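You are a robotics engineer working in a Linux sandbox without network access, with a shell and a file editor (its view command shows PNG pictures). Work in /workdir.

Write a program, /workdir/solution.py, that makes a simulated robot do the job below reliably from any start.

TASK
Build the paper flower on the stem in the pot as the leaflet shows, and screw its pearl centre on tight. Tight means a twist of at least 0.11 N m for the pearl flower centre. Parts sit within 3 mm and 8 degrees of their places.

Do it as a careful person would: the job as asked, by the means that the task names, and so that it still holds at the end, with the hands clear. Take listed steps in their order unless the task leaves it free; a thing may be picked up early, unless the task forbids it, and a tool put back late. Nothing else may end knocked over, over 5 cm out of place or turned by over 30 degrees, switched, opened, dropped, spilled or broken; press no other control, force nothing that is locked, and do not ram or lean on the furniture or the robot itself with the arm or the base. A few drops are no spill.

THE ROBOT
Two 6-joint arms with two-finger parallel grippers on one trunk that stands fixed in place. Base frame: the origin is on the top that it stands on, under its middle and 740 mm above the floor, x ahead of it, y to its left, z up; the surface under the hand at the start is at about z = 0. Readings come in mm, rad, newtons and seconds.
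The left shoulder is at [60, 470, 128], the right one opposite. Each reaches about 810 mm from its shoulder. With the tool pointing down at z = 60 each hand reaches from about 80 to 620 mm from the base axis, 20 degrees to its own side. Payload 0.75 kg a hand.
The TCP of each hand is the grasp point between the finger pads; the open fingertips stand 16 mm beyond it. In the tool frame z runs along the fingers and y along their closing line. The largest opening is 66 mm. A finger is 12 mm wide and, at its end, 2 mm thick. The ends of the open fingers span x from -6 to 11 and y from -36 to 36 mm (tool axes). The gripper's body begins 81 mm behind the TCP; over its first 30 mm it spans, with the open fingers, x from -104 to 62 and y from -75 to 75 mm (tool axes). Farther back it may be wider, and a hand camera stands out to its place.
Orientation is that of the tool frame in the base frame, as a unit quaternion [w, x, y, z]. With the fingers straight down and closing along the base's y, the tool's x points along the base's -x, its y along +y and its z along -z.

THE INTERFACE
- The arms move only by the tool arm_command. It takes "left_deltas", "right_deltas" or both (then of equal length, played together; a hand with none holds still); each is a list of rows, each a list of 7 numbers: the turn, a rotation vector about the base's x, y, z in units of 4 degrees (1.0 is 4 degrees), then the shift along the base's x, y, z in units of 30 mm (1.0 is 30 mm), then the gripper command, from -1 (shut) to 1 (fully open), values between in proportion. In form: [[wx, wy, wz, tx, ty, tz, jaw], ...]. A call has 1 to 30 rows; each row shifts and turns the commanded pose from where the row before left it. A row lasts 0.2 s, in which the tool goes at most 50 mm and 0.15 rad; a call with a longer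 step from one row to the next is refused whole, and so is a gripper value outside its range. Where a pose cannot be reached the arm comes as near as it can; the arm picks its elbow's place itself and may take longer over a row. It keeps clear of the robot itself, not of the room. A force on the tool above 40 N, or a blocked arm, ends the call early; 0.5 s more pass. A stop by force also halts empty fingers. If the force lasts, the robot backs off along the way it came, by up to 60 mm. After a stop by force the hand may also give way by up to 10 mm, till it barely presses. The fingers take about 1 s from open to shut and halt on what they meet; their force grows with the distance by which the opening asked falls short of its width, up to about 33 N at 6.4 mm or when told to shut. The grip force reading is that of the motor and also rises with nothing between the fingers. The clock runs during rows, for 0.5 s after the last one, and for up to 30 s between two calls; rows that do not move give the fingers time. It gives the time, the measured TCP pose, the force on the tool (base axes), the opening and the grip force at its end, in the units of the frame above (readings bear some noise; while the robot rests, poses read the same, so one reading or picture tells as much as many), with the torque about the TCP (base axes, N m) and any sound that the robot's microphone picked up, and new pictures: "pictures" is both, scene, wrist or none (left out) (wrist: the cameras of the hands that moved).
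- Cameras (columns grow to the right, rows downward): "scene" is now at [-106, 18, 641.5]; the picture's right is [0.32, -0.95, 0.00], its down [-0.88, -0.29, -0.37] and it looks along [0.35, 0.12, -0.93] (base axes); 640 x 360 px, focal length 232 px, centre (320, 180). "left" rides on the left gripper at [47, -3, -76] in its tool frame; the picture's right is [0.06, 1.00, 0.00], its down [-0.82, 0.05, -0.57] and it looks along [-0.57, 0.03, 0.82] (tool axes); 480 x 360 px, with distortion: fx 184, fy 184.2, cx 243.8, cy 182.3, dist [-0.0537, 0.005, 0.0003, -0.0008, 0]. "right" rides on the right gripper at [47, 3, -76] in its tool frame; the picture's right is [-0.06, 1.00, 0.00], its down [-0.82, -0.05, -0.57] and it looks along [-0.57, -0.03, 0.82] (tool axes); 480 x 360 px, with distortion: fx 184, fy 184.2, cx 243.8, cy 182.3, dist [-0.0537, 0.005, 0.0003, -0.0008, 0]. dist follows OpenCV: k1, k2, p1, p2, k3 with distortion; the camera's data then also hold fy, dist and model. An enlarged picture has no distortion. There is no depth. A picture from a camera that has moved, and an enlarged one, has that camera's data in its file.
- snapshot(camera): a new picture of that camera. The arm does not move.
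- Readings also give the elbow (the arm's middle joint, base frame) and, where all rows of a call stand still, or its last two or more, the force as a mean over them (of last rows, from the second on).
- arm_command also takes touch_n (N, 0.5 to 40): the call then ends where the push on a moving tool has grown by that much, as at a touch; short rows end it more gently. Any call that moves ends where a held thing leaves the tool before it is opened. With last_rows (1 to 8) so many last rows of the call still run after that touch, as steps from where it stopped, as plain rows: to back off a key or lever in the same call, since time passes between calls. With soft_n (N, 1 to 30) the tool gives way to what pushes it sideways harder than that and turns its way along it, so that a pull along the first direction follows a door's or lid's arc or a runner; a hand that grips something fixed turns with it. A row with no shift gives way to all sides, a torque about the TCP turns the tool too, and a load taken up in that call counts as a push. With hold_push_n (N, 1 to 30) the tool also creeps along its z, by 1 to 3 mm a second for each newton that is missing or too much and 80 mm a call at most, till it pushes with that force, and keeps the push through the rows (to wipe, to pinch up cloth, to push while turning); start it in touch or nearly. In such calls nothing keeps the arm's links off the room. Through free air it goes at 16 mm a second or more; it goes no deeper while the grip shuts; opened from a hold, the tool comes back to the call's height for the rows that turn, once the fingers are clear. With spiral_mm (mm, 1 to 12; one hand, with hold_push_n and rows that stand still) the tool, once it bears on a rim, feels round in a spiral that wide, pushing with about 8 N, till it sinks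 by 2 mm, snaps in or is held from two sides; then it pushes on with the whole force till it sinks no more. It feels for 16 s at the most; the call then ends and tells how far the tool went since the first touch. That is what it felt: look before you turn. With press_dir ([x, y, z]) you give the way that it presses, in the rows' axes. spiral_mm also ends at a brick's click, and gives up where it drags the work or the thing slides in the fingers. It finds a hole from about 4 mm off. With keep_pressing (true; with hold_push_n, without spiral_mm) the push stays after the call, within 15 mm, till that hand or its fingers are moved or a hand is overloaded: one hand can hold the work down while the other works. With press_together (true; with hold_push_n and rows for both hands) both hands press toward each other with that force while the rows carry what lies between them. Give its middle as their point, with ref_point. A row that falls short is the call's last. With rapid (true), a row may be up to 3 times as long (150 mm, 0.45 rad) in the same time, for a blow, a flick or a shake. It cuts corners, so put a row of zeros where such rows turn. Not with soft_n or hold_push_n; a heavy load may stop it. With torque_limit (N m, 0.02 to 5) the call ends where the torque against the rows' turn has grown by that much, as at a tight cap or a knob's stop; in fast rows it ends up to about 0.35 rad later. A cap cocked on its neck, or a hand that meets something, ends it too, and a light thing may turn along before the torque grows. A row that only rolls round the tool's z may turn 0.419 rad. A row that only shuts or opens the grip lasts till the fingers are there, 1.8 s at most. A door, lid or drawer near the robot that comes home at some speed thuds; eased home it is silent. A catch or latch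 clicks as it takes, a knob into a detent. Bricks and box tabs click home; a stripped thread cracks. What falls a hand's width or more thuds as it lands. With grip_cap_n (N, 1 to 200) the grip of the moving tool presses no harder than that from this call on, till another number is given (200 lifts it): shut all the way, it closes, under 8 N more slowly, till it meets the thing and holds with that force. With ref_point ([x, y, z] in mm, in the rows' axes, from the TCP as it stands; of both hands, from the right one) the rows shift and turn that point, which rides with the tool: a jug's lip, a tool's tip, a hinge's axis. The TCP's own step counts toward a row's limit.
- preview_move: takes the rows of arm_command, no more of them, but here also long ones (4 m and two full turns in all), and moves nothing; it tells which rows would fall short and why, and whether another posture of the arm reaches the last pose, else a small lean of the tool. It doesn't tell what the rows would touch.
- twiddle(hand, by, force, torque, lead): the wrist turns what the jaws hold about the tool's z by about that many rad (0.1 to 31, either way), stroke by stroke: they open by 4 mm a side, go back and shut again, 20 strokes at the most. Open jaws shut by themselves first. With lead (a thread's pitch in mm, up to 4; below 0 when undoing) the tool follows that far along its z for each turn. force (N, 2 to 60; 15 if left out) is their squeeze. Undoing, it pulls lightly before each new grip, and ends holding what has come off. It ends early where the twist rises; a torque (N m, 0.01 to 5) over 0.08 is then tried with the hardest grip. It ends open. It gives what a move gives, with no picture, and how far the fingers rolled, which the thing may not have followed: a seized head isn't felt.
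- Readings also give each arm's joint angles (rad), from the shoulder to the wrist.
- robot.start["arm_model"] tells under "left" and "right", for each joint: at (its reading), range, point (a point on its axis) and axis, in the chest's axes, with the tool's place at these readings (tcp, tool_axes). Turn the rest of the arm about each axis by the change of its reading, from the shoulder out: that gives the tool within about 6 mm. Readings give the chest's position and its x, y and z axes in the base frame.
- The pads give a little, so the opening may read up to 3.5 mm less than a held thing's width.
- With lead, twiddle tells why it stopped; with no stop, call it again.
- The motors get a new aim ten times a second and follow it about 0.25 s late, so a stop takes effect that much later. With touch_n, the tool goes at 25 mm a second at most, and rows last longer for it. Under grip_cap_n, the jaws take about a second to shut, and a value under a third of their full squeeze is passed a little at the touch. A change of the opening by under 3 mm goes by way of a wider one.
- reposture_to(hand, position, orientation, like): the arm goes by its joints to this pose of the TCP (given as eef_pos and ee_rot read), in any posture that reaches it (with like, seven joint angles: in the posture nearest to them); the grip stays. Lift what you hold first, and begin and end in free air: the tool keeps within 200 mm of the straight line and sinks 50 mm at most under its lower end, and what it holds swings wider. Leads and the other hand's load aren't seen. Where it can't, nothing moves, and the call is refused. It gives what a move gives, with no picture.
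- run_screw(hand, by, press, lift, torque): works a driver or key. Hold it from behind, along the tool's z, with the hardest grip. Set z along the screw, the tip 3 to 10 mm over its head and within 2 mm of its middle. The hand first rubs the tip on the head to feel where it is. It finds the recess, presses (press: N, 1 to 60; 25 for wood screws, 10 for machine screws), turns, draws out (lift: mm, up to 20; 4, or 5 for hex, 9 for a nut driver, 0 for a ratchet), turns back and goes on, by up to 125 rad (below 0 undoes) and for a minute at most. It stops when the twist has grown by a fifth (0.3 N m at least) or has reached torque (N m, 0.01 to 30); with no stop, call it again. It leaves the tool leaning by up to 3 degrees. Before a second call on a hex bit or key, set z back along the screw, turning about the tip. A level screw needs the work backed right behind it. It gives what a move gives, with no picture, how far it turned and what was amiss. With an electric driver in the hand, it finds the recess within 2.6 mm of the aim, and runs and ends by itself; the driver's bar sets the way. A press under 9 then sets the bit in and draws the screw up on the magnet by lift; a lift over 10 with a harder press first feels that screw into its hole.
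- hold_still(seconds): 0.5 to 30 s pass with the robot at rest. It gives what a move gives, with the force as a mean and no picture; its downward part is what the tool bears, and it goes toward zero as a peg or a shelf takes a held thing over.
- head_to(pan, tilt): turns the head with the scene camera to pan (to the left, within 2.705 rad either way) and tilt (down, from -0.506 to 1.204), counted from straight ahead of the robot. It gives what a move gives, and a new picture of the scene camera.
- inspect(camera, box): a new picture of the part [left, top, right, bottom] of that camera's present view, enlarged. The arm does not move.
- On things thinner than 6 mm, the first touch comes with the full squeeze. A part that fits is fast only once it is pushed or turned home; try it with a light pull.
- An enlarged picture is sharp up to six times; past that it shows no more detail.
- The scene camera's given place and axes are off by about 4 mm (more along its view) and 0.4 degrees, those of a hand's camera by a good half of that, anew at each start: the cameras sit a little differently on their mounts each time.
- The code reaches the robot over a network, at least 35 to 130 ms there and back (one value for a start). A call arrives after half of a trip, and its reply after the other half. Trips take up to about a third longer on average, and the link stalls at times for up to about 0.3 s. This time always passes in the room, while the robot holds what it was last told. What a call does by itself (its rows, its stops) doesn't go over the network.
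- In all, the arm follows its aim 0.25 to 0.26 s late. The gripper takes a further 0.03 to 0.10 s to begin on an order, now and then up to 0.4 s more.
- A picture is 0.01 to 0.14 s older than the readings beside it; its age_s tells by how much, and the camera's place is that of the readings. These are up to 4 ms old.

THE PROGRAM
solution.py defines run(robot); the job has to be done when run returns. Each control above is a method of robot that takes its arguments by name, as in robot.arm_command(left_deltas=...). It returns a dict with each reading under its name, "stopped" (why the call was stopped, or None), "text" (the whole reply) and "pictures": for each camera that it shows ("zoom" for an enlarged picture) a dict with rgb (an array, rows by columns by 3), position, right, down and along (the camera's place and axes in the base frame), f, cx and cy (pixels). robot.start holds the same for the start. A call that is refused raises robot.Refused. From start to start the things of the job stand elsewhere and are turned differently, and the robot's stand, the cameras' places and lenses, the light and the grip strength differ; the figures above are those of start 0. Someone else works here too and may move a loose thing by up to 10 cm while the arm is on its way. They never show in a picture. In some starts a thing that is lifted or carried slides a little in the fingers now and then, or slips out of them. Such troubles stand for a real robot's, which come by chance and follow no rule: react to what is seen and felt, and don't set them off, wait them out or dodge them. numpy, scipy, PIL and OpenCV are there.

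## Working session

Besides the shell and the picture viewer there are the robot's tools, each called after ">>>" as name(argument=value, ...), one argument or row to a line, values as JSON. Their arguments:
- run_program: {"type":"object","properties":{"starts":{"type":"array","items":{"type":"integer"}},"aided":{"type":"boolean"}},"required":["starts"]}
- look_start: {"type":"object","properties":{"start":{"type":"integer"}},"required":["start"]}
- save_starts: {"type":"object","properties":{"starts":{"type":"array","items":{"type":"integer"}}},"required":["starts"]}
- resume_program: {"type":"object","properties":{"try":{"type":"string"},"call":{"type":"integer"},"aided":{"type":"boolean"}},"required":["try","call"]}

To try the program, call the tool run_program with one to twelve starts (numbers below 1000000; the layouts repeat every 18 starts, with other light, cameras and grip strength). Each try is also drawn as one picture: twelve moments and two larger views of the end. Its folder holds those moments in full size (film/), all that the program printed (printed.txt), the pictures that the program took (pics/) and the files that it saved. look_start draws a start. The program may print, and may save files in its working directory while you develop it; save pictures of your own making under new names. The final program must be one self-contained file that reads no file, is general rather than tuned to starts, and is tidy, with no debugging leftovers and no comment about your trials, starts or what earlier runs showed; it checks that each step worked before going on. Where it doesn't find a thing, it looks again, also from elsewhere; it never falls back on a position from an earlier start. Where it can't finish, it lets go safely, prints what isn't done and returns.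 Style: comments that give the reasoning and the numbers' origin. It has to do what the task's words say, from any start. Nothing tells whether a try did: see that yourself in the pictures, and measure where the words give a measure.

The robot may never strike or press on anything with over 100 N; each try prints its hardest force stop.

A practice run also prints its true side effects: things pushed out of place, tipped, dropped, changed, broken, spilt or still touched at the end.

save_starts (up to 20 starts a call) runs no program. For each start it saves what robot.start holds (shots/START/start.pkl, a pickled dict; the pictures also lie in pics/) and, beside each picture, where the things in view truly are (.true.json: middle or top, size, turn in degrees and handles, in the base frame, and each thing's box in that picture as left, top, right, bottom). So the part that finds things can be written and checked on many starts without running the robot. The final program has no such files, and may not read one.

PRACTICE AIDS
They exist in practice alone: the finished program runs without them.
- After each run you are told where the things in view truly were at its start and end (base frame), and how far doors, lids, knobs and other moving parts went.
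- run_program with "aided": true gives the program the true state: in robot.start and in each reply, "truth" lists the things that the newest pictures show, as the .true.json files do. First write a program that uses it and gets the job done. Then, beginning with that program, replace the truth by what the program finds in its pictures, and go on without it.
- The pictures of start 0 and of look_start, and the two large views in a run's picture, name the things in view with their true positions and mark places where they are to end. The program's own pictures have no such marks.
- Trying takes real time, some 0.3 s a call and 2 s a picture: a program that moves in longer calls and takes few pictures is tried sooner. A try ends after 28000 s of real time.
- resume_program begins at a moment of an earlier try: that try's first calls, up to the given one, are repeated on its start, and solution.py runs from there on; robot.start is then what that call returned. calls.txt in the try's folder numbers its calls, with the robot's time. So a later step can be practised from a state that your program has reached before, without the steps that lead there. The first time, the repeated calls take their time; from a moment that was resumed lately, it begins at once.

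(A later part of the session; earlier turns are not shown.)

>>> run_program(
  starts=[101,102,103,104,105,106,107,108,109,110],
)

```text
start 101: the program ran to its end; ended at 1119 s after 854 calls; force stops 0; side effects: none; picture: runs/076_start101/film.png
truly, at the start (base frame, mm): weighted flower pot middle [249.0, -2.0, 99.0], turned 177.0 degrees; green paper leaf pair middle [166.0, -134.0, 17.0], turned -17.0 degrees; green stem sleeve middle [334.0, 295.0, 29.0], turned -116.0 degrees; teal paper calyx middle [34.0, -316.0, 6.0], turned -76.0 degrees; large purple petal ring middle [456.0, 331.0, 21.0], turned 126.0 degrees; pink petal ring middle [195.0, 338.0, 18.0], turned -98.0 degrees; small white petal ring middle [432.0, -1.0, 7.0], turned -55.0 degrees; yellow stamen ring middle [308.0, 371.0, 12.0], turned -165.0 degrees; pearl flower centre middle [91.0, -4.0, 12.0], turned 126.0 degrees; petal board middle [314.0, 274.0, 3.0], turned -91.0 degrees; leaf board middle [291.0, -271.0, 3.0], turned -104.0 degrees; flower leaflet middle [613.0, -17.0, 133.0], turned -90.0 degrees; orange t-shirt middle [297.0, 537.0, 40.0], its own corners (two of the hem, then the upper outer ends) [[378.0, 557.0, 11.0], [298.0, 570.0, 6.0], [224.0, 604.0, 6.0], [329.0, 459.0, 11.0]], the middle of its top edge [217.0, 499.0, 16.0], 19% lying open
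truly, at the end (base frame, mm): weighted flower pot middle [249.0, -2.0, 99.0], turned 176.0 degrees; green paper leaf pair middle [250.0, -2.0, 82.0], turned -51.0 degrees; large purple petal ring middle [250.0, -2.0, 154.0], turned 99.0 degrees; pink petal ring middle [250.0, -2.0, 162.0], turned 8.0 degrees; small white petal ring middle [248.0, -3.0, 170.0], turned -125.0 degrees; yellow stamen ring middle [249.0, -1.0, 181.0], turned 5.0 degrees; pearl flower centre middle [249.0, -2.0, 199.0], turned 174.0 degrees; orange t-shirt middle [297.0, 537.0, 40.0], its own corners (two of the hem, then the upper outer ends) [[378.0, 557.0, 11.0], [298.0, 570.0, 6.0], [224.0, 604.0, 6.0], [329.0, 459.0, 11.0]], the middle of its top edge [217.0, 499.0, 16.0], 19% lying open; t-shirt tray middle [383.0, 543.0, 23.0], turned -90.0 degrees; blue t-shirt middle [467.0, 549.0, 34.0], its own corners (two of the hem, then the upper outer ends) [[514.0, 572.0, 6.0], [501.0, 512.0, 5.0], [479.0, 470.0, 5.0], [436.0, 579.0, 5.0]], the middle of its top edge [480.0, 493.0, 33.0], 19% lying open; leaf board middle [291.0, -271.0, 3.0], turned -104.0 degrees; petal board middle [314.0, 274.0, 3.0], turned -91.0 degrees
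Setback: the purple ring has shifted in the fingers.
The wrist felt a twist of at least 0.14 N m on the pearl, and the pot turned along by 0 degrees.
Done: all eight parts are on the stem, and the pearl is tight.

start 102: the program ran to its end; ended at 1021 s after 719 calls; force stops 0; side effects: none; picture: runs/076_start102/film.png
truly, at the start (base frame, mm): weighted flower pot middle [266.0, 9.0, 99.0], turned -91.0 degrees; green paper leaf pair middle [416.0, -126.0, 18.0], turned 27.0 degrees; green stem sleeve middle [274.0, 352.0, 29.0], turned -162.0 degrees; teal paper calyx middle [391.0, -366.0, 12.0], turned 32.0 degrees; large purple petal ring middle [366.0, 170.0, 21.0], turned -92.0 degrees; pink petal ring middle [111.0, 240.0, 12.0], turned 166.0 degrees; small white petal ring middle [105.0, -133.0, 7.0], turned 119.0 degrees; yellow stamen ring middle [90.0, 130.0, 6.0], turned -158.0 degrees; pearl flower centre middle [125.0, -364.0, 12.0], turned 15.0 degrees; leaf board middle [350.0, -244.0, 3.0], turned -87.0 degrees; petal board middle [352.0, 260.0, 3.0], turned -92.0 degrees; flower leaflet middle [625.0, -2.0, 133.0], turned -91.0 degrees; orange t-shirt middle [297.0, 537.0, 40.0], its own corners (two of the hem, then the upper outer ends) [[378.0, 556.0, 11.0], [298.0, 570.0, 6.0], [224.0, 604.0, 6.0], [329.0, 459.0, 11.0]], the middle of its top edge [217.0, 499.0, 16.0], 19% lying open
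truly, at the end (base frame, mm): weighted flower pot middle [266.0, 9.0, 99.0], turned -91.0 degrees; green paper leaf pair middle [266.0, 9.0, 82.0], turned 144.0 degrees; green stem sleeve middle [266.0, 9.0, 104.0], turned 29.0 degrees; teal paper calyx middle [261.0, 10.0, 133.0], turned 167.0 degrees; large purple petal ring middle [266.0, 9.0, 154.0], turned 54.0 degrees; pink petal ring middle [267.0, 9.0, 162.0], turned 84.0 degrees; small white petal ring middle [276.0, 13.0, 196.0], turned -78.0 degrees; yellow stamen ring middle [90.0, 130.0, 6.0], turned -158.0 degrees; pearl flower centre middle [125.0, -364.0, 12.0], turned 15.0 degrees; orange t-shirt middle [297.0, 537.0, 40.0], its own corners (two of the hem, then the upper outer ends) [[378.0, 556.0, 11.0], [298.0, 570.0, 6.0], [224.0, 604.0, 6.0], [329.0, 459.0, 11.0]], the middle of its top edge [217.0, 499.0, 16.0], 19% lying open; t-shirt tray middle [383.0, 543.0, 23.0], turned -90.0 degrees; blue t-shirt middle [467.0, 549.0, 34.0], its own corners (two of the hem, then the upper outer ends) [[514.0, 572.0, 6.0], [501.0, 512.0, 5.0], [480.0, 470.0, 5.0], [436.0, 579.0, 5.0]], the middle of its top edge [480.0, 493.0, 33.0], 19% lying open; petal board middle [352.0, 260.0, 3.0], turned -92.0 degrees; leaf board middle [350.0, -244.0, 3.0], turned -87.0 degrees
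Setback: the leaf pair is not where it was.
Setback: the white ring is not in the fingers.
Setback: the white ring is not where it was.
Setback: the white ring is nowhere to be seen.
Setback: the white ring is not where it was.
Setback: the white ring is nowhere to be seen.
Setback: the white ring is not where it was.
Setback: the white ring is nowhere to be seen.
Setback: the white ring is not where it was.
Setback: the white ring is not where it was.
Giving up: 9 attempts have failed.
Not done: the white ring is not on the stem.
Not done: the stamen ring is not on the stem.
Not done: the pearl is not on the stem.
Not done: the pearl is not screwed tight.

start 103: the program ran to its end; ended at 974 s after 788 calls; force stops 0; side effects: none; picture: runs/076_start103/film.png
truly, at the start (base frame, mm): weighted flower pot middle [240.0, 1.0, 99.0], turned 150.0 degrees; green paper leaf pair middle [420.0, -270.0, 18.0], turned 81.0 degrees; green stem sleeve middle [163.0, 143.0, 10.0], turned -90.0 degrees; teal paper calyx middle [99.0, -205.0, 6.0], turned 174.0 degrees; large purple petal ring middle [367.0, 354.0, 21.0], turned -85.0 degrees; pink petal ring middle [208.0, 284.0, 18.0], turned -111.0 degrees; small white petal ring middle [315.0, -253.0, 13.0], turned -68.0 degrees; yellow stamen ring middle [407.0, 13.0, 6.0], turned 91.0 degrees; pearl flower centre middle [196.0, -366.0, 17.0], turned 93.0 degrees; leaf board middle [343.0, -235.0, 3.0], turned -90.0 degrees; petal board middle [343.0, 265.0, 3.0], turned -90.0 degrees; flower leaflet middle [621.0, 3.0, 133.0], turned -93.0 degrees
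truly, at the end (base frame, mm): weighted flower pot middle [239.0, 1.0, 99.0], turned 148.0 degrees; green paper leaf pair middle [240.0, 1.0, 82.0], turned -13.0 degrees; large purple petal ring middle [238.0, 1.0, 154.0], turned 76.0 degrees; pink petal ring middle [239.0, 1.0, 162.0], turned -14.0 degrees; small white petal ring middle [242.0, 3.0, 170.0], turned 57.0 degrees; yellow stamen ring middle [240.0, 2.0, 181.0], turned 69.0 degrees; pearl flower centre middle [239.0, 1.0, 199.0], turned -15.0 degrees; orange t-shirt middle [297.0, 537.0, 40.0], its own corners (two of the hem, then the upper outer ends) [[378.0, 556.0, 11.0], [298.0, 570.0, 6.0], [224.0, 604.0, 6.0], [329.0, 459.0, 11.0]], the middle of its top edge [217.0, 499.0, 16.0], 19% lying open; t-shirt tray middle [383.0, 543.0, 23.0], turned -90.0 degrees; blue t-shirt middle [467.0, 549.0, 34.0], its own corners (two of the hem, then the upper outer ends) [[514.0, 572.0, 6.0], [501.0, 512.0, 5.0], [480.0, 470.0, 5.0], [436.0, 579.0, 5.0]], the middle of its top edge [480.0, 493.0, 33.0], 19% lying open; petal board middle [343.0, 265.0, 3.0], turned -90.0 degrees; leaf board middle [343.0, -235.0, 3.0], turned -90.0 degrees
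The wrist felt a twist of at least 0.13 N m on the pearl, and the pot turned along by 0 degrees.
Done: all eight parts are on the stem, and the pearl is tight.

start 104: the program ran to its end; ended at 917 s after 772 calls; force stops 0; side effects: none; picture: runs/076_start104/film.png
truly, at the start (base frame, mm): weighted flower pot middle [215.0, -82.0, 99.0], turned -76.0 degrees; green paper leaf pair middle [280.0, -347.0, 18.0], turned 79.0 degrees; green stem sleeve middle [275.0, 79.0, 29.0], turned -22.0 degrees; teal paper calyx middle [55.0, -236.0, 6.0], turned 78.0 degrees; large purple petal ring middle [442.0, 227.0, 21.0], turned 29.0 degrees; pink petal ring middle [199.0, 220.0, 17.0], turned -40.0 degrees; small white petal ring middle [436.0, -78.0, 7.0], turned 153.0 degrees; yellow stamen ring middle [437.0, 82.0, 12.0], turned 27.0 degrees; pearl flower centre middle [406.0, -225.0, 18.0], turned -63.0 degrees; petal board middle [343.0, 165.0, 3.0], turned -90.0 degrees; leaf board middle [346.0, -344.0, 3.0], turned -97.0 degrees; flower leaflet middle [621.0, -116.0, 133.0], turned -90.0 degrees; orange t-shirt middle [297.0, 437.0, 40.0], its own corners (two of the hem, then the upper outer ends) [[378.0, 456.0, 11.0], [298.0, 470.0, 6.0], [224.0, 504.0, 6.0], [329.0, 359.0, 11.0]], the middle of its top edge [217.0, 399.0, 16.0], 19% lying open; t-shirt tray middle [383.0, 443.0, 23.0], turned -90.0 degrees; blue t-shirt middle [467.0, 449.0, 34.0], its own corners (two of the hem, then the upper outer ends) [[514.0, 472.0, 6.0], [501.0, 412.0, 5.0], [480.0, 370.0, 5.0], [436.0, 479.0, 5.0]], the middle of its top edge [480.0, 393.0, 33.0], 19% lying open
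truly, at the end (base frame, mm): weighted flower pot middle [216.0, -83.0, 99.0], turned -77.0 degrees; green paper leaf pair middle [215.0, -84.0, 82.0], turned -159.0 degrees; green stem sleeve middle [215.0, -83.0, 104.0], turned -55.0 degrees; large purple petal ring middle [216.0, -83.0, 154.0], turned 110.0 degrees; pink petal ring middle [215.0, -82.0, 162.0], turned 80.0 degrees; small white petal ring middle [214.0, -81.0, 170.0], turned 164.0 degrees; yellow stamen ring middle [215.0, -83.0, 181.0], turned -55.0 degrees; pearl flower centre middle [216.0, -83.0, 199.0], turned -158.0 degrees; orange t-shirt middle [297.0, 437.0, 40.0], its own corners (two of the hem, then the upper outer ends) [[378.0, 456.0, 11.0], [298.0, 470.0, 6.0], [224.0, 504.0, 6.0], [329.0, 359.0, 11.0]], the middle of its top edge [217.0, 399.0, 16.0], 19% lying open; t-shirt tray middle [383.0, 443.0, 23.0], turned -90.0 degrees; leaf board middle [346.0, -344.0, 3.0], turned -97.0 degrees; blue t-shirt middle [467.0, 449.0, 34.0], its own corners (two of the hem, then the upper outer ends) [[514.0, 472.0, 6.0], [501.0, 412.0, 5.0], [480.0, 370.0, 5.0], [436.0, 479.0, 5.0]], the middle of its top edge [480.0, 393.0, 33.0], 19% lying open; petal board middle [343.0, 165.0, 3.0], turned -90.0 degrees
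Setback: the calyx is not where it was.
The wrist felt a twist of at least 0.16 N m on the pearl, and the pot turned along by 0 degrees.
Done: all eight parts are on the stem, and the pearl is tight.

start 105: the program ran to its end; ended at 1166 s after 887 calls; force stops 0; side effects: none; picture: runs/076_start105/film.png
truly, at the start (base frame, mm): weighted flower pot middle [372.0, -96.0, 99.0], turned 143.0 degrees; green paper leaf pair middle [440.0, -377.0, 18.0], turned -91.0 degrees; green stem sleeve middle [492.0, -34.0, 23.0], turned -134.0 degrees; teal paper calyx middle [237.0, -422.0, 12.0], turned -144.0 degrees; large purple petal ring middle [447.0, 206.0, 21.0], turned 28.0 degrees; pink petal ring middle [200.0, 84.0, 18.0], turned -117.0 degrees; small white petal ring middle [193.0, -260.0, 12.0], turned -112.0 degrees; yellow stamen ring middle [203.0, 209.0, 12.0], turned -70.0 degrees; pearl flower centre middle [131.0, -63.0, 12.0], turned -42.0 degrees; leaf board middle [343.0, -335.0, 3.0], turned -90.0 degrees; petal board middle [335.0, 161.0, 3.0], turned -93.0 degrees; flower leaflet middle [625.0, -178.0, 133.0], turned -88.0 degrees
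truly, at the end (base frame, mm): weighted flower pot middle [372.0, -94.0, 99.0], turned 142.0 degrees; green paper leaf pair middle [372.0, -93.0, 82.0], turned 167.0 degrees; green stem sleeve middle [373.0, -94.0, 104.0], turned -86.0 degrees; teal paper calyx middle [376.0, -96.0, 133.0], turned -26.0 degrees; large purple petal ring middle [373.0, -94.0, 154.0], turned 15.0 degrees; pink petal ring middle [372.0, -94.0, 162.0], turned 106.0 degrees; small white petal ring middle [370.0, -95.0, 170.0], turned -159.0 degrees; yellow stamen ring middle [372.0, -94.0, 181.0], turned -79.0 degrees; pearl flower centre middle [372.0, -94.0, 199.0], turned 26.0 degrees; orange t-shirt middle [297.0, 437.0, 40.0], its own corners (two of the hem, then the upper outer ends) [[378.0, 457.0, 11.0], [298.0, 470.0, 6.0], [224.0, 504.0, 6.0], [329.0, 359.0, 11.0]], the middle of its top edge [217.0, 399.0, 16.0], 19% lying open; t-shirt tray middle [383.0, 443.0, 23.0], turned -90.0 degrees; leaf board middle [343.0, -335.0, 3.0], turned -90.0 degrees; blue t-shirt middle [467.0, 449.0, 34.0], its own corners (two of the hem, then the upper outer ends) [[514.0, 472.0, 6.0], [501.0, 412.0, 5.0], [479.0, 370.0, 5.0], [436.0, 479.0, 5.0]], the middle of its top edge [480.0, 393.0, 33.0], 19% lying open; petal board middle [336.0, 162.0, 3.0], turned -93.0 degrees
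Setback: the left hand does not reach the stem with this hold.
Setback: the left hand does not reach the stem with this hold.
Setback: the stem's end is not where it was.
The wrist felt a twist of at least 0.17 N m on the pearl, and the pot turned along by 0 degrees.
Done: all eight parts are on the stem, and the pearl is tight.

start 106: the program ran to its end; ended at 1110 s after 915 calls; force stops 0; side effects: none; picture: runs/076_start106/film.png
truly, at the start (base frame, mm): weighted flower pot middle [288.0, 5.0, 99.0], turned -90.0 degrees; green paper leaf pair middle [430.0, -79.0, 12.0], turned -127.0 degrees; green stem sleeve middle [265.0, 102.0, 23.0], turned -156.0 degrees; teal paper calyx middle [324.0, -263.0, 12.0], turned 86.0 degrees; large purple petal ring middle [410.0, 345.0, 21.0], turned 90.0 degrees; pink petal ring middle [126.0, 166.0, 12.0], turned 6.0 degrees; small white petal ring middle [135.0, 8.0, 7.0], turned -55.0 degrees; yellow stamen ring middle [406.0, 58.0, 6.0], turned -132.0 degrees; pearl flower centre middle [247.0, -192.0, 18.0], turned 114.0 degrees; leaf board middle [341.0, -243.0, 3.0], turned -100.0 degrees; petal board middle [350.0, 280.0, 3.0], turned -90.0 degrees; flower leaflet middle [633.0, -32.0, 133.0], turned -89.0 degrees; orange t-shirt middle [297.0, 537.0, 40.0], its own corners (two of the hem, then the upper outer ends) [[378.0, 557.0, 11.0], [298.0, 570.0, 6.0], [224.0, 604.0, 6.0], [329.0, 459.0, 11.0]], the middle of its top edge [217.0, 499.0, 16.0], 19% lying open
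truly, at the end (base frame, mm): weighted flower pot middle [285.0, 8.0, 99.0], turned -96.0 degrees; green paper leaf pair middle [284.0, 8.0, 82.0], turned 106.0 degrees; large purple petal ring middle [285.0, 9.0, 154.0], turned -105.0 degrees; pink petal ring middle [285.0, 8.0, 162.0], turned -76.0 degrees; small white petal ring middle [283.0, 8.0, 170.0], turned -147.0 degrees; yellow stamen ring middle [285.0, 9.0, 181.0], turned -161.0 degrees; pearl flower centre middle [285.0, 8.0, 199.0], turned 23.0 degrees; orange t-shirt middle [297.0, 537.0, 40.0], its own corners (two of the hem, then the upper outer ends) [[378.0, 557.0, 11.0], [298.0, 570.0, 6.0], [224.0, 604.0, 6.0], [329.0, 459.0, 11.0]], the middle of its top edge [217.0, 499.0, 16.0], 19% lying open; t-shirt tray middle [383.0, 543.0, 23.0], turned -90.0 degrees; blue t-shirt middle [467.0, 549.0, 34.0], its own corners (two of the hem, then the upper outer ends) [[514.0, 572.0, 6.0], [501.0, 512.0, 5.0], [479.0, 470.0, 5.0], [436.0, 579.0, 5.0]], the middle of its top edge [480.0, 493.0, 33.0], 19% lying open; petal board middle [350.0, 280.0, 3.0], turned -90.0 degrees; leaf board middle [341.0, -243.0, 3.0], turned -100.0 degrees
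The wrist felt a twist of at least 0.14 N m on the pearl, and the pot turned along by 2 degrees.
Done: all eight parts are on the stem, and the pearl is tight.

start 107: the program ran to its end; ended at 1244 s after 973 calls; force stops 0; side effects: none; picture: runs/076_start107/film.png
truly, at the start (base frame, mm): weighted flower pot middle [201.0, -75.0, 99.0], turned -177.0 degrees; green paper leaf pair middle [439.0, -121.0, 14.0], turned 124.0 degrees; green stem sleeve middle [222.0, 53.0, 10.0], turned 176.0 degrees; teal paper calyx middle [267.0, -425.0, 10.0], turned -167.0 degrees; large purple petal ring middle [406.0, 283.0, 21.0], turned 87.0 degrees; pink petal ring middle [202.0, 269.0, 18.0], turned 145.0 degrees; small white petal ring middle [413.0, -352.0, 13.0], turned -150.0 degrees; yellow stamen ring middle [479.0, 14.0, 6.0], turned -106.0 degrees; pearl flower centre middle [52.0, -279.0, 12.0], turned -32.0 degrees; leaf board middle [343.0, -285.0, 3.0], turned -90.0 degrees; petal board middle [343.0, 222.0, 3.0], turned -93.0 degrees; flower leaflet middle [633.0, -52.0, 133.0], turned -89.0 degrees
truly, at the end (base frame, mm): weighted flower pot middle [201.0, -76.0, 99.0], turned -178.0 degrees; green paper leaf pair middle [201.0, -76.0, 82.0], turned 178.0 degrees; green stem sleeve middle [201.0, -76.0, 104.0], turned 148.0 degrees; teal paper calyx middle [201.0, -81.0, 133.0], turned -88.0 degrees; large purple petal ring middle [202.0, -76.0, 154.0], turned -93.0 degrees; pink petal ring middle [201.0, -77.0, 162.0], turned -64.0 degrees; small white petal ring middle [198.0, -77.0, 170.0], turned -148.0 degrees; yellow stamen ring middle [201.0, -75.0, 181.0], turned -136.0 degrees; pearl flower centre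 middle [201.0, -76.0, 199.0], turned -52.0 degrees; orange t-shirt middle [297.0, 487.0, 40.0], its own corners (two of the hem, then the upper outer ends) [[378.0, 507.0, 11.0], [298.0, 520.0, 6.0], [224.0, 554.0, 6.0], [329.0, 409.0, 11.0]], the middle of its top edge [217.0, 449.0, 16.0], 19% lying open; t-shirt tray middle [383.0, 493.0, 23.0], turned -90.0 degrees; blue t-shirt middle [467.0, 499.0, 34.0], its own corners (two of the hem, then the upper outer ends) [[514.0, 522.0, 6.0], [501.0, 462.0, 5.0], [479.0, 420.0, 5.0], [436.0, 529.0, 5.0]], the middle of its top edge [480.0, 443.0, 33.0], 19% lying open; leaf board middle [343.0, -285.0, 3.0], turned -90.0 degrees; petal board middle [343.0, 222.0, 3.0], turned -93.0 degrees
Setback: the white ring is not where it was.
Setback: the stem's end is not where it was.
Setback: the stem's end is not where it was.
Setback: the stem's end is not where it was.
Setback: the stem's end is not where it was.
The wrist felt a twist of at least 0.17 N m on the pearl, and the pot turned along by 0 degrees.
Done: all eight parts are on the stem, and the pearl is tight.

start 108: the program ran to its end; ended at 1022 s after 761 calls; force stops 0; side effects: none; picture: runs/076_start108/film.png
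truly, at the start (base frame, mm): weighted flower pot middle [301.0, 4.0, 99.0], turned -91.0 degrees; green paper leaf pair middle [423.0, -37.0, 12.0], turned -96.0 degrees; green stem sleeve middle [347.0, -91.0, 23.0], turned -67.0 degrees; teal paper calyx middle [107.0, -113.0, 6.0], turned -108.0 degrees; large purple petal ring middle [385.0, 299.0, 21.0], turned 179.0 degrees; pink petal ring middle [196.0, 159.0, 16.0], turned 52.0 degrees; small white petal ring middle [336.0, -306.0, 13.0], turned 100.0 degrees; yellow stamen ring middle [210.0, 320.0, 12.0], turned 143.0 degrees; pearl flower centre middle [115.0, -244.0, 12.0], turned 176.0 degrees; leaf board middle [352.0, -262.0, 3.0], turned -89.0 degrees; petal board middle [346.0, 263.0, 3.0], turned -88.0 degrees; flower leaflet middle [617.0, -6.0, 133.0], turned -91.0 degrees
truly, at the end (base frame, mm): weighted flower pot middle [297.0, 5.0, 99.0], turned -97.0 degrees; green paper leaf pair middle [297.0, 4.0, 82.0], turned 174.0 degrees; green stem sleeve middle [297.0, 5.0, 104.0], turned -125.0 degrees; large purple petal ring middle [298.0, 5.0, 154.0], turned -157.0 degrees; pink petal ring middle [297.0, 6.0, 162.0], turned 113.0 degrees; small white petal ring middle [299.0, 4.0, 170.0], turned -7.0 degrees; yellow stamen ring middle [297.0, 5.0, 181.0], turned 90.0 degrees; pearl flower centre middle [297.0, 5.0, 199.0], turned 78.0 degrees; orange t-shirt middle [297.0, 537.0, 40.0], its own corners (two of the hem, then the upper outer ends) [[378.0, 556.0, 11.0], [298.0, 570.0, 6.0], [224.0, 604.0, 6.0], [329.0, 459.0, 11.0]], the middle of its top edge [217.0, 499.0, 16.0], 19% lying open; t-shirt tray middle [383.0, 543.0, 23.0], turned -90.0 degrees; blue t-shirt middle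 [467.0, 549.0, 34.0], its own corners (two of the hem, then the upper outer ends) [[514.0, 572.0, 6.0], [501.0, 512.0, 5.0], [480.0, 470.0, 5.0], [436.0, 579.0, 5.0]], the middle of its top edge [480.0, 493.0, 33.0], 19% lying open; leaf board middle [352.0, -262.0, 3.0], turned -89.0 degrees; petal board middle [346.0, 263.0, 3.0], turned -88.0 degrees
The wrist felt a twist of at least 0.20 N m on the pearl, and the pot turned along by 4 degrees.
Done: all eight parts are on the stem, and the pearl is tight.

start 109: the program ran to its end; ended at 1057 s after 891 calls; force stops 0; side effects: none; picture: runs/076_start109/film.png
truly, at the start (base frame, mm): weighted flower pot middle [238.0, -17.0, 99.0], turned -1.0 degrees; green paper leaf pair middle [452.0, -240.0, 18.0], turned -68.0 degrees; green stem sleeve middle [473.0, 9.0, 23.0], turned 54.0 degrees; teal paper calyx middle [300.0, -328.0, 12.0], turned 83.0 degrees; large purple petal ring middle [490.0, 313.0, 21.0], turned 32.0 degrees; pink petal ring middle [263.0, 135.0, 18.0], turned -114.0 degrees; small white petal ring middle [141.0, -229.0, 7.0], turned 82.0 degrees; yellow stamen ring middle [416.0, -51.0, 6.0], turned -86.0 degrees; pearl flower centre middle [107.0, -97.0, 12.0], turned 26.0 degrees; leaf board middle [343.0, -235.0, 3.0], turned -90.0 degrees; petal board middle [346.0, 256.0, 3.0], turned -93.0 degrees; flower leaflet middle [624.0, -20.0, 133.0], turned -91.0 degrees
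truly, at the end (base frame, mm): weighted flower pot middle [306.0, -1.0, 99.0], turned -2.0 degrees; green paper leaf pair middle [306.0, -1.0, 82.0], turned -110.0 degrees; green stem sleeve middle [306.0, -1.0, 104.0], turned 28.0 degrees; teal paper calyx middle [309.0, 3.0, 133.0], turned 58.0 degrees; large purple petal ring middle [306.0, -2.0, 154.0], turned 98.0 degrees; pink petal ring middle [306.0, -2.0, 162.0], turned -111.0 degrees; small white petal ring middle [304.0, -2.0, 170.0], turned -148.0 degrees; yellow stamen ring middle [306.0, -1.0, 181.0], turned 172.0 degrees; pearl flower centre middle [306.0, -1.0, 199.0], turned -89.0 degrees; orange t-shirt middle [297.0, 537.0, 40.0], its own corners (two of the hem, then the upper outer ends) [[378.0, 556.0, 11.0], [298.0, 570.0, 6.0], [224.0, 604.0, 6.0], [329.0, 459.0, 11.0]], the middle of its top edge [217.0, 499.0, 16.0], 19% lying open; t-shirt tray middle [383.0, 543.0, 23.0], turned -90.0 degrees; blue t-shirt middle [467.0, 549.0, 34.0], its own corners (two of the hem, then the upper outer ends) [[514.0, 572.0, 6.0], [501.0, 512.0, 5.0], [480.0, 470.0, 5.0], [436.0, 579.0, 5.0]], the middle of its top edge [480.0, 493.0, 33.0], 19% lying open; petal board middle [346.0, 256.0, 3.0], turned -93.0 degrees; leaf board middle [343.0, -235.0, 3.0], turned -90.0 degrees
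The wrist felt a twist of at least 0.18 N m on the pearl, and the pot turned along by 1 degrees.
Done: all eight parts are on the stem, and the pearl is tight.

start 110: the program ran to its end; ended at 1173 s after 950 calls; force stops 0; side effects: none; picture: runs/076_start110/film.png
truly, at the start (base frame, mm): weighted flower pot middle [399.0, 8.0, 99.0], turned 118.0 degrees; green paper leaf pair middle [454.0, -236.0, 18.0], turned 77.0 degrees; green stem sleeve middle [227.0, 21.0, 23.0], turned -33.0 degrees; teal paper calyx middle [105.0, -141.0, 6.0], turned 180.0 degrees; large purple petal ring middle [471.0, 305.0, 21.0], turned -97.0 degrees; pink petal ring middle [271.0, 341.0, 18.0], turned -93.0 degrees; small white petal ring middle [280.0, -340.0, 13.0], turned -137.0 degrees; yellow stamen ring middle [347.0, 208.0, 12.0], turned -1.0 degrees; pearl flower centre middle [169.0, 5.0, 12.0], turned -75.0 degrees; leaf board middle [343.0, -235.0, 3.0], turned -90.0 degrees; petal board middle [348.0, 264.0, 3.0], turned -89.0 degrees; flower leaflet middle [623.0, -73.0, 133.0], turned -92.0 degrees; orange t-shirt middle [297.0, 537.0, 40.0], its own corners (two of the hem, then the upper outer ends) [[378.0, 557.0, 11.0], [298.0, 570.0, 6.0], [224.0, 604.0, 6.0], [329.0, 459.0, 11.0]], the middle of its top edge [217.0, 499.0, 16.0], 19% lying open
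truly, at the end (base frame, mm): weighted flower pot middle [397.0, 9.0, 99.0], turned 115.0 degrees; green paper leaf pair middle [398.0, 9.0, 82.0], turned -124.0 degrees; green stem sleeve middle [397.0, 10.0, 104.0], turned -111.0 degrees; teal paper calyx middle [396.0, 5.0, 133.0], turned -99.0 degrees; large purple petal ring middle [396.0, 9.0, 154.0], turned 25.0 degrees; pink petal ring middle [397.0, 9.0, 162.0], turned 175.0 degrees; small white petal ring middle [399.0, 11.0, 170.0], turned 57.0 degrees; yellow stamen ring middle [398.0, 8.0, 181.0], turned -63.0 degrees; pearl flower centre middle [397.0, 9.0, 199.0], turned 57.0 degrees; orange t-shirt middle [297.0, 537.0, 40.0], its own corners (two of the hem, then the upper outer ends) [[378.0, 557.0, 11.0], [298.0, 570.0, 6.0], [224.0, 604.0, 6.0], [329.0, 459.0, 11.0]], the middle of its top edge [217.0, 499.0, 16.0], 19% lying open; t-shirt tray middle [383.0, 543.0, 23.0], turned -90.0 degrees; blue t-shirt middle [467.0, 549.0, 34.0], its own corners (two of the hem, then the upper outer ends) [[514.0, 572.0, 6.0], [501.0, 512.0, 5.0], [479.0, 470.0, 5.0], [436.0, 579.0, 5.0]], the middle of its top edge [480.0, 493.0, 33.0], 19% lying open; petal board middle [348.0, 263.0, 3.0], turned -89.0 degrees; leaf board middle [343.0, -235.0, 3.0], turned -90.0 degrees
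The wrist felt a twist of at least 0.17 N m on the pearl, and the pot turned along by 0 degrees.
Done: all eight parts are on the stem, and the pearl is tight.
```

```bash
cd /workdir && ls runs/076_start102/film; grep -n "" runs/076_start102/calls.txt | sed -n '1,3p' | cut -c1-200; ls runs/076_start102/pics | wc -l; ls runs/076_start102/pics | tail -5; cat src/60_job.py
```

```text
00_0s.png
01_39s.png
02_80s.png
03_121s.png
04_183s.png
05_258s.png
06_320s.png
07_444s.png
08_620s.png
09_768s.png
10_899s.png
11_1021s.png
1:1 3.6 s arm_command
2:2 7.4 s arm_command
3:3 8.6 s head_to
796
767_left.png
768_zoom.json
768_zoom.png
771_zoom.json
771_zoom.png


# ------------------------------------------------------------------------------------------------
# Taking parts up and setting them down
# ------------------------------------------------------------------------------------------------

PINCH = np.array([2.5, 0, 16])  # the point of the fingers' ends through which a held part's axis runs
HEADINGS = np.arange(60) * 6 * DEG  # 6 degrees divide the symmetry of every part
HOVER = STEM_TOP + 30  # parts are carried at this height, above all that can be moved
CRAMPED = 190.0  # within this distance of the stem, the flower may be in a hand's way

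Grip = namedtuple("Grip", "arm hold")  # hold: the part's pose in tool axes


def hold_of(part, lean, spin):
    """The part's pose in the hand. With a lean of 26 degrees the hand's camera looks down its hole."""
    low_corner = {SLEEVE: 28.0, PEARL: 3.0}.get(part, 1.0)  # a hub is held all the way down to its petals
    pinch = PINCH if lean else FINGERTIPS  # held straight, the part lies on the axis of the last joint
    return shift(*pinch) @ turn(1, np.pi - lean) @ turn(2, spin) @ shift(z=-low_corner - 4.5 * abs(np.sin(lean)))


def holds_of(part, lean):
    """All holds with that lean. The pearl is taken by two of its flats."""
    return hold_of(part, lean, HEADINGS[::5] if part is PEARL else HEADINGS)


def tool_round(part, pose, grip, height=0.0):
    """The tool's pose at that height over its grip on the part, or as near to that as the robot allows."""
    tool = shift(z=height) @ pose @ inverse(grip.hold)
    return shift(*grip.arm.way_out(tool, 2 * part.radius)) @ tool


def best_of(choices, trouble):
    """Of tuples that begin with a merit, the rest of the best."""
    merit, *choice = max(choices, key=lambda choice: choice[0], default=[NO_WAY])
    if merit < NO_WAY / 2:
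        raise Setback(trouble)
    return choice


def merits(arm, tools, part, ignore):
    """Millimetres of clearance up to 25, and up to 10 more for room in the joints; under 4 mm will not do.
    Each mishap in a like posture takes up to 10 off, so that the next attempt is made another way."""
    q = arm.joints_for(tools)
    gap = arm.clearance(q, 2 * (part.radius + EASE), NO_LOAD, (*HANDS, *ignore), False)
    merit = np.minimum(gap, 25) + 25 * np.minimum(arm.reserve(q), 0.4) - abs(q[..., 5]) / 2
    mishaps = sum(np.exp(-2 * norm(q - posture, axis=-1)) for posture in arm.mishaps)
    return np.where(gap > 4, merit - 10 * mishaps, NO_WAY)


class Handling:
    """Both arms and the cameras, at work on loose parts."""

    def __init__(self, robot):
        self.calibration, self.room = Calibration(robot.start), Room()
        self.arms = [Arm(robot, hand, self.calibration, self.room) for hand in HANDS]
        self.eyes = Eyes(robot, self.calibration, self.room)
        self.survey = Survey(self.eyes, self.calibration, self.room)

    def withdraw(self):
        """Let go of all but a part that is being carried, and clear the head's view."""
        for arm in self.arms:
            if arm.held and (arm.held in self.survey.stack or not arm.grips):
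                arm.rest()
                arm.release()
            arm.rise(STEM_TOP + 70)
        self.survey.stand_back()

    def bench_merits(self, arm, part, tools):
        """How well the hand can come down to these poses, with both fingertips level and above the bench."""
        ignore = (part, FLOWER[1]) if self.survey.places[part][2] > SOIL_TOP else (part,)  # and what it lies on
        merit = np.min([merits(arm, shift(z=z) @ tools, part, ignore) for z in (0, 30, 70)], 0)
        opening = 2 * (part.radius + EASE)
        corners = apply(tools, tip_corners(opening))
        too_low = np.maximum(self.calibration.floor(corners, 1.0) - corners[..., 2], 0).max(-1)
        return merit - 5 * too_low - norm(arm.way_out(tools, opening), axis=-1) - 20 * abs(tools[..., 2, 1])

    def reach(self, part, pose, grip, views=()):
        """Bring the open fingers round the part, and give its pose. There are two looks on the way down,
        at the angle of the grasp, so that what errors are left cancel."""
        arm, hold = grip
        arm.opening = FULL_OPENING
        above = max(STEM_TOP - seat_of(part), 32) if part in self.survey.stack else 70
        arm.travel(arm.joints_for(tool_round(part, pose, grip, above)))
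        # Over a ring the fingertips stop 4 mm short. The stamens stand 3.5 mm higher than petals do.
        short = 4 * isinstance(part, Ring) + 3.5 * (part is STAMENS)
        for height, radius in ((22, part.span + 20), (short, 30)):
            view = self.eyes.zoom_on(arm.hand, apply(pose, part.middle), radius)
            views = (view, *views)
            if part is PEARL and tilt_of(pose) < FALLEN:
                near = fit = sight_pearl(view, pose, 12)
            else:
                near = recognise(view, part, [pose], 12, [0.03, 0.03, 0.1, 3, 3, 3])
                fit = fit_outline(views, part, near.pose, LOOSE)
            if (near.quality + fit.quality) / 2 < SURE:
                raise Setback(f"the {part.name} is not where it was")
            spin = yaw_of(inverse(pose) @ fit.pose)  # as far as the part looks the same, the hand need not follow that
            pose = fit.pose @ turn(2, wrap(spin, 2 * np.pi / part.fold) - spin)
            arm.opening = min(part.breadth(hold) + 2 * EASE + height, FULL_OPENING)
            arm.glide(tool_round(part, pose, grip, height), 4 + height / 3)
        return pose

    def grasp(self, part, pose, grip):
        """Go the last millimetres, as far as a touch of 3 N lets the fingers sink, and shut them."""
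        arm, tool = grip.arm, tool_round(part, pose, grip)
        target = apply(tool, PINCH)
        miss = apply(arm.tool, PINCH) - target
        if norm(miss[:2]) > 4 or miss[2] < -3:
            arm.glide(tool, 4)
        for _ in range(2):  # steering a leaning hand also lifts it a little
            arm.feed(PINCH, target + UP, 3)
            arm.settle(PINCH, target, 0.8)
        hold = inverse(arm.tool) @ pose
        hold[1, 3] -= apply(hold, part.middle)[1]  # the fingers centre it
        arm.held, arm.hold = part, hold
        arm.set_opening(0)
        arm.check_grip()

    def pick(self, part, sighting, grip):
        """Take a loose part, and lift it to the height at which it is carried."""
        pose = self.reach(part, sighting.pose, grip, [sighting.view])
        if isinstance(part, Ring):  # next to the hub, its petals let the fingers go deepest
            grip.arm.set_opening(part.breadth(grip.hold) + 4)
        self.grasp(part, pose, grip)
        del self.room.things[part]
        self.survey.handled.add(part)
        grip.arm.rise(HOVER)
        grip.arm.check_grip()

    def free_spots(self, part, arm, hold):
        """Upright poses on even ground, well away from the flower and in the head's sight, with their merits.
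        The best lie 400 mm from the shoulder that is nearer to the pot."""
        spots = np.array(list(itertools.product(range(130, 500, 40), range(-400, 400, 40), [0.0])))
        spots[:, 2] = self.calibration.floor(spots, 20)
        even = spots[:, 2] == self.calibration.floor(spots, -20)
        spots = spots[even & (norm(spots - self.survey.pot, axis=1) > CRAMPED)]
        to_head = unit(self.eyes.wide["scene"].eye - spots)
        sight_lines = spots[:, None] + to_head[:, None] * np.arange(0, 300, 30)[:, None]
        spots = spots[self.room.gap(np.insert(sight_lines, 3, part.span, -1), (part, *HANDS)) > 20]
        poses = (shift(*spots.T)[:, None] @ turn(2, HEADINGS[::5])).reshape(-1, 4, 4)
        if hold[2, 2] > -0.25:
            # Taken upside down, it can only be turned past its edge, and left to topple from there.
            # Taken square from the side, it can only be laid down again.
            height, lean = (part.span + 9, 115 * DEG) if hold[2, 2] > 0.5 else (part.radius, np.pi)
            poses = poses @ shift(z=height) @ turn(1, lean) @ shift(*-apply(hold, part.middle)) @ hold
        shoulder = min((other.chain.shoulder for other in self.arms), key=lambda point: norm(point - self.survey.pot))
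        detour = abs(norm(poses[:, :3, 3] - shoulder, axis=1) - 400)
        return zip(self.bench_merits(arm, part, poses @ inverse(hold)) - detour / 20, poses)

    def put_down(self, arm):
        """Lower the held part onto a free spot till it touches, and let it go."""
        part = arm.held
        pose, = best_of(self.free_spots(part, arm, arm.hold), f"there is no room to put the {part.name} down")
        tool = pose @ inverse(arm.hold)
        arm.travel(arm.joints_for(shift(z=50) @ tool))
        arm.glide(shift(z=10) @ tool, 6)
        arm.feed(PINCH, apply(tool, PINCH) - UP, 3)
        arm.release()
        self.survey.note_part(part, pose)
        arm.rise(120)

    def bench_grips(self, part, pose):
        """Ways (merit, grip, the part's pose) to take a part so that it can be stood up. One that lies on its side is
        taken with the fingertips below its middle and the hand leaning halfway or, as a last resort, from above.
        The sleeve may stand on either end."""
        fallen, upturned = tilt_of(pose) > FALLEN, tilt_of(pose) > np.pi - FALLEN
        poses = [pose, pose @ shift(z=part.height) @ turn(0, np.pi)] if fallen and part is SLEEVE else [pose]
        leans = (-132, -135, -138) if upturned else (-90, -60, -45, -30, 35, 48) if fallen else range(-54, 43, 6)
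        for arm, lean, either in itertools.product(self.arms, leans, poses):
            holds = shift(z=-5 * fallen) @ holds_of(part, lean * DEG)
            if part.breadth(holds[0]) < FULL_OPENING - EASE:
                merit = self.bench_merits(arm, part, either @ inverse(holds))
                yield merit.max() - 60 * (lean == -90), Grip(arm, holds[merit.argmax()]), either

    def set_aside(self, part, sighting):
        """Stand a part upright in a free spot."""
        choices = [(merit + max((spot[0] for spot in self.free_spots(part, *grip)), default=NO_WAY), grip, pose)
                   for merit, grip, pose in self.bench_grips(part, sighting.pose) if merit > NO_WAY / 2]
        grip, pose = best_of(choices, f"no hand can take the {part.name} as it lies")
        self.pick(part, sighting._replace(pose=pose), grip)
        self.put_down(grip.arm)
        self.survey.stand_back()

    def make_room(self, ring):
        """Set aside the parts that no hand could well get at once this wide ring is on the stem."""
        survey = self.survey
        for part in PARTS[PARTS.index(ring) + 1:]:
            if part in survey.places and norm(survey.places[part] - survey.pot) < CRAMPED:
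                sighting, best = survey.find_part(part), []
                for coming in ([ring], []):
                    survey.note_pot(survey.pot, coming)
                    best.append(max((way[0] for way in self.bench_grips(part, sighting.pose)), default=NO_WAY))
                if best[0] < min(best[1] - 3, 20):
                    self.set_aside(part, sighting)

    def insist(self, arm, sighting):
        """A held part that does not show as it should is put down before it falls."""
        part = arm.held
        if sighting.quality < SURE:
            arm.rise(HOVER + 30)
            self.put_down(arm)
            raise Setback(f"the {part.name} has shifted in the fingers")

    def sight_held(self, arm):
        """The part's pose in the hand as it is now: it may have slid."""
        arm.rest()
        arm.check_grip()
        part, pose = arm.held, arm.tool @ arm.hold
        view = self.eyes.zoom_on(arm.hand, apply(pose, UP * part.height), part.radius + (8 if part is PEARL else 5))
        hub = sight_pearl(view, pose, 8) if part is PEARL else sight_hub(view, part, pose)
        self.insist(arm, hub)
        arm.hold = inverse(arm.tool) @ hub.pose
        return hub

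    def sight_petals(self, arm):
        """A held ring may also have turned in the fingers, or tipped."""
        pose = arm.tool @ arm.hold
        view = self.eyes.zoom_on(arm.hand, pose[:3, 3], arm.held.span + 10)
        guesses = list(pose @ turn(2, np.arange(-21, 22, 3) * DEG))
        petals = recognise(view, Covered(arm.held), guesses, 2, [0.01, 0.01, 0.2, 0.3, 0.3, 1])
        self.insist(arm, petals)
        arm.hold = arm.hold @ turn(2, yaw_of(inverse(pose) @ petals.pose))


# ------------------------------------------------------------------------------------------------
# Putting parts on the stem
# ------------------------------------------------------------------------------------------------

# Turn of each ring's first petal from the first leaf, as the leaflet's steps and its view from above show.
TURNS = {CALYX: 59 * DEG, PURPLE: 30 * DEG, PINK: 0.0, WHITE: 0.0}
LEANS = np.array([26, 32, 18, 38]) * DEG  # of the hand against a held part's axis, best first
SLEEVE_LEANS = np.array([26, 29, 23]) * DEG  # beyond these, the camera does not see through its long hole
PEARL_LEANS = np.array([0, -10, -18, -26, -34, -42]) * DEG  # the farther the pot, the more the hand has to lean


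class Threading(Handling):
    """Each part is aimed by the camera of the hand that holds it, so the errors of the readings drop out."""

    def __init__(self, robot):
        super().__init__(robot)
        self.offsets = {hand: np.zeros(3) for hand in HANDS}  # where each hand saw the stem, less where the head did

    def stem_for(self, arm):
        """The foot of the stem's axis, as this hand has to aim for it."""
        return self.survey.pot + self.offsets[arm.hand]

    def yaws_for(self, part):
        """All the ways in which the part may be turned on the stem."""
        if part in TURNS:
            return self.survey.leaf_yaw + TURNS[part] + np.arange(part.fold) * 2 * np.pi / part.fold
        return HEADINGS[::2]

    def tool_for(self, arm, yaw, z):
        """The tool's pose with its part on the stem's axis."""
        return shift(*self.stem_for(arm) + UP * z) @ turn(2, yaw) @ inverse(arm.hold)

    def stem_merits(self, arm, part, holds):
        """For each hold and each yaw that the leaflet allows, how well the arm can thread the part."""
        tools = shift(*self.stem_for(arm)) @ turn(2, self.yaws_for(part)) @ inverse(holds)[..., None, :, :]
        heights = (HOVER, seat_of(part) + 10)
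        return np.min([merits(arm, shift(z=z) @ tools, part, (*FLOWER, part)) for z in heights], 0)

    def choose_grip(self, part, pose, least):
        """The best grip for both picking a part up and threading it; None if it lacks the least merit."""
        choices = []
        leans, cost = {PEARL: (PEARL_LEANS, 20), SLEEVE: (SLEEVE_LEANS, 100)}.get(part, (LEANS, 50))
        for arm, lean in itertools.product(self.arms, leans):
            holds = holds_of(part, lean)
            merit = self.bench_merits(arm, part, pose @ inverse(holds)) + self.stem_merits(arm, part, holds).max(1)
            choices.append((merit.max() - cost * abs(lean - leans[0]), Grip(arm, holds[merit.argmax()])))
        merit, grip = max(choices, key=lambda choice: choice[0])
        return grip if merit > least and tilt_of(pose) < FALLEN else None

    def fetch(self, part):
        """The arm that holds the part, picking it up if need be. If it lies awkwardly, it is first set aside."""
        for arm in self.arms:
            if arm.held is part:
                return arm
        for least_merit in (30, 0, 0):
            sighting = self.survey.find_part(part)
            grip = self.choose_grip(part, sighting.pose, least_merit)
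            if grip:
                self.pick(part, sighting, grip)
                return grip.arm
            self.set_aside(part, sighting)
        raise Setback(f"no hand can take the {part.name} to the stem")

    def bring_to_stem(self, arm):
        """Carry the held part over the stem. Gives the yaw at which it is to go on."""
        yaw, = best_of(zip(self.stem_merits(arm, arm.held, arm.hold), self.yaws_for(arm.held)),
                       f"the {arm.hand} hand does not reach the stem with this hold")
        arm.travel(arm.joints_for(self.tool_for(arm, yaw, HOVER)))
        arm.check_grip()
        return yaw

    def thread_on(self, arm, yaw):
        """Aim through the hole at the stem's end, and feed the part onto it."""
        part = arm.held
        self.sight_held(arm)
        if part in TURNS:
            self.sight_petals(arm)
        for _ in range(4):
            arm.glide(self.tool_for(arm, yaw, STEM_TOP + 8), 4)
            for tolerance in (1.0, 0.6):
                hub = self.sight_held(arm)
                foot = sight_tip(hub.view, part, hub.pose, self.survey.thread, self.stem_for(arm))
                if foot is None:
                    raise Setback(f"the stem does not show through the {part.name}")
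                self.offsets[arm.hand][:2] = (foot - self.survey.pot)[:2]
                arm.settle(arm.hold[:3, 3], foot, tolerance)
            if arm.feed(arm.hold[:3, 3], foot + UP * (STEM_TOP - 9), 7):
                return
        raise Setback(f"the {part.name} does not go onto the stem")

    def let_down(self, arm, yaw):
        """Lead the part down to its seat, or as far as the stem's end stays clear of the hand's camera."""
        lowest = STEM_TOP + 15 - norm(arm.hold[:3, 3] - self.calibration.mount(arm.hand)[:3, 3])
        height = max(seat_of(arm.held) + 2, lowest)
        arm.glide(self.tool_for(arm, yaw, height), 6)
        arm.feed(arm.hold[:3, 3], self.stem_for(arm) + UP * (height + 2), 3)  # a ring that falls far would spin
        arm.release()

    def misturn(self, part, pose):
        """How far a ring on the stem is turned from what the leaflet shows."""
        return wrap(yaw_of(pose) - self.yaws_for(part)[0], 2 * np.pi / part.fold)

    def align(self, part, pose):
        """Take the topmost ring again, and turn it as the leaflet shows. It is held high on its hub:
        fingers that press on its petals would drag the rings below it round."""
        goal, choices = pose @ turn(2, -self.misturn(part, pose)), []
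        poses = np.array([pose, goal, shift(z=HOVER - seat_of(part)) @ pose])[:, None]
        for arm, lean in itertools.product(self.arms, LEANS):
            holds = holds_of(part, lean) @ shift(z=-5)
            merit = merits(arm, poses @ inverse(holds), part, FLOWER).min(0)
            choices.append((merit.max() - 50 * abs(lean - LEANS[0]), Grip(arm, holds[merit.argmax()])))
        grip, = best_of(choices, f"no hand can turn the {part.name}")
        pose = self.reach(part, pose, grip)
        self.offsets[grip.arm.hand][:2] = (pose[:3, 3] - self.survey.pot)[:2]
        self.grasp(part, upright(part, pose), grip)
        self.let_down(grip.arm, yaw_of(goal))

    def sight_stem_end(self, arm, yaw):
        """The pearl has no hole to look through, so the hand looks past it on either side."""
        foot, views = self.stem_for(arm), []
        over = arm.joints_for(self.tool_for(arm, yaw, HOVER))
        for swing in (-0.05, 0.05):  # only the turret moves, so the two places are known well
            arm.free_move([over + np.eye(6)[0] * swing])
            arm.rest()
            views.append(self.eyes.zoom_on(arm.hand, foot + Thread.middle, 18))
        hub = triangulate(views, foot + UP * seat_of(PEARL), STAMENS.radius - 0.3, 9)  # the middle of its chamfer
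        above = hub.pose[:3, 3] + UP * 11.8  # so far the stem stands out beyond that
        tip = triangulate(views, above, STEM_FLAT, 1.5)
        if hub.quality < 0.35 or max(hub.quality, tip.quality) < SURE:
            raise Setback("the stem's end is not where it was")
        self.offsets[arm.hand] = (tip.pose[:3, 3] if tip.quality > SURE else above) - UP * STEM_TOP - self.survey.pot

    def start_pearl(self, arm, yaw):
        """In its hole, the stem's end goes 4 mm deep before the thread begins."""
        for _ in range(4):
            self.sight_stem_end(arm, yaw)
            self.sight_held(arm)
            arm.glide(self.tool_for(arm, yaw, STEM_TOP + 20))
            arm.glide(self.tool_for(arm, yaw, STEM_TOP + 7), 4)
            arm.settle(arm.hold[:3, 3], self.stem_for(arm), 0.5)
            arm.feed(arm.hold[:3, 3], self.stem_for(arm) + UP * (STEM_TOP - 7), 5)
            if (arm.tool @ arm.hold)[2, 3] - self.stem_for(arm)[2] < STEM_TOP - 2.2:
                return
            arm.glide(self.tool_for(arm, yaw, HOVER))
        raise Setback("the pearl does not go onto the stem")
```

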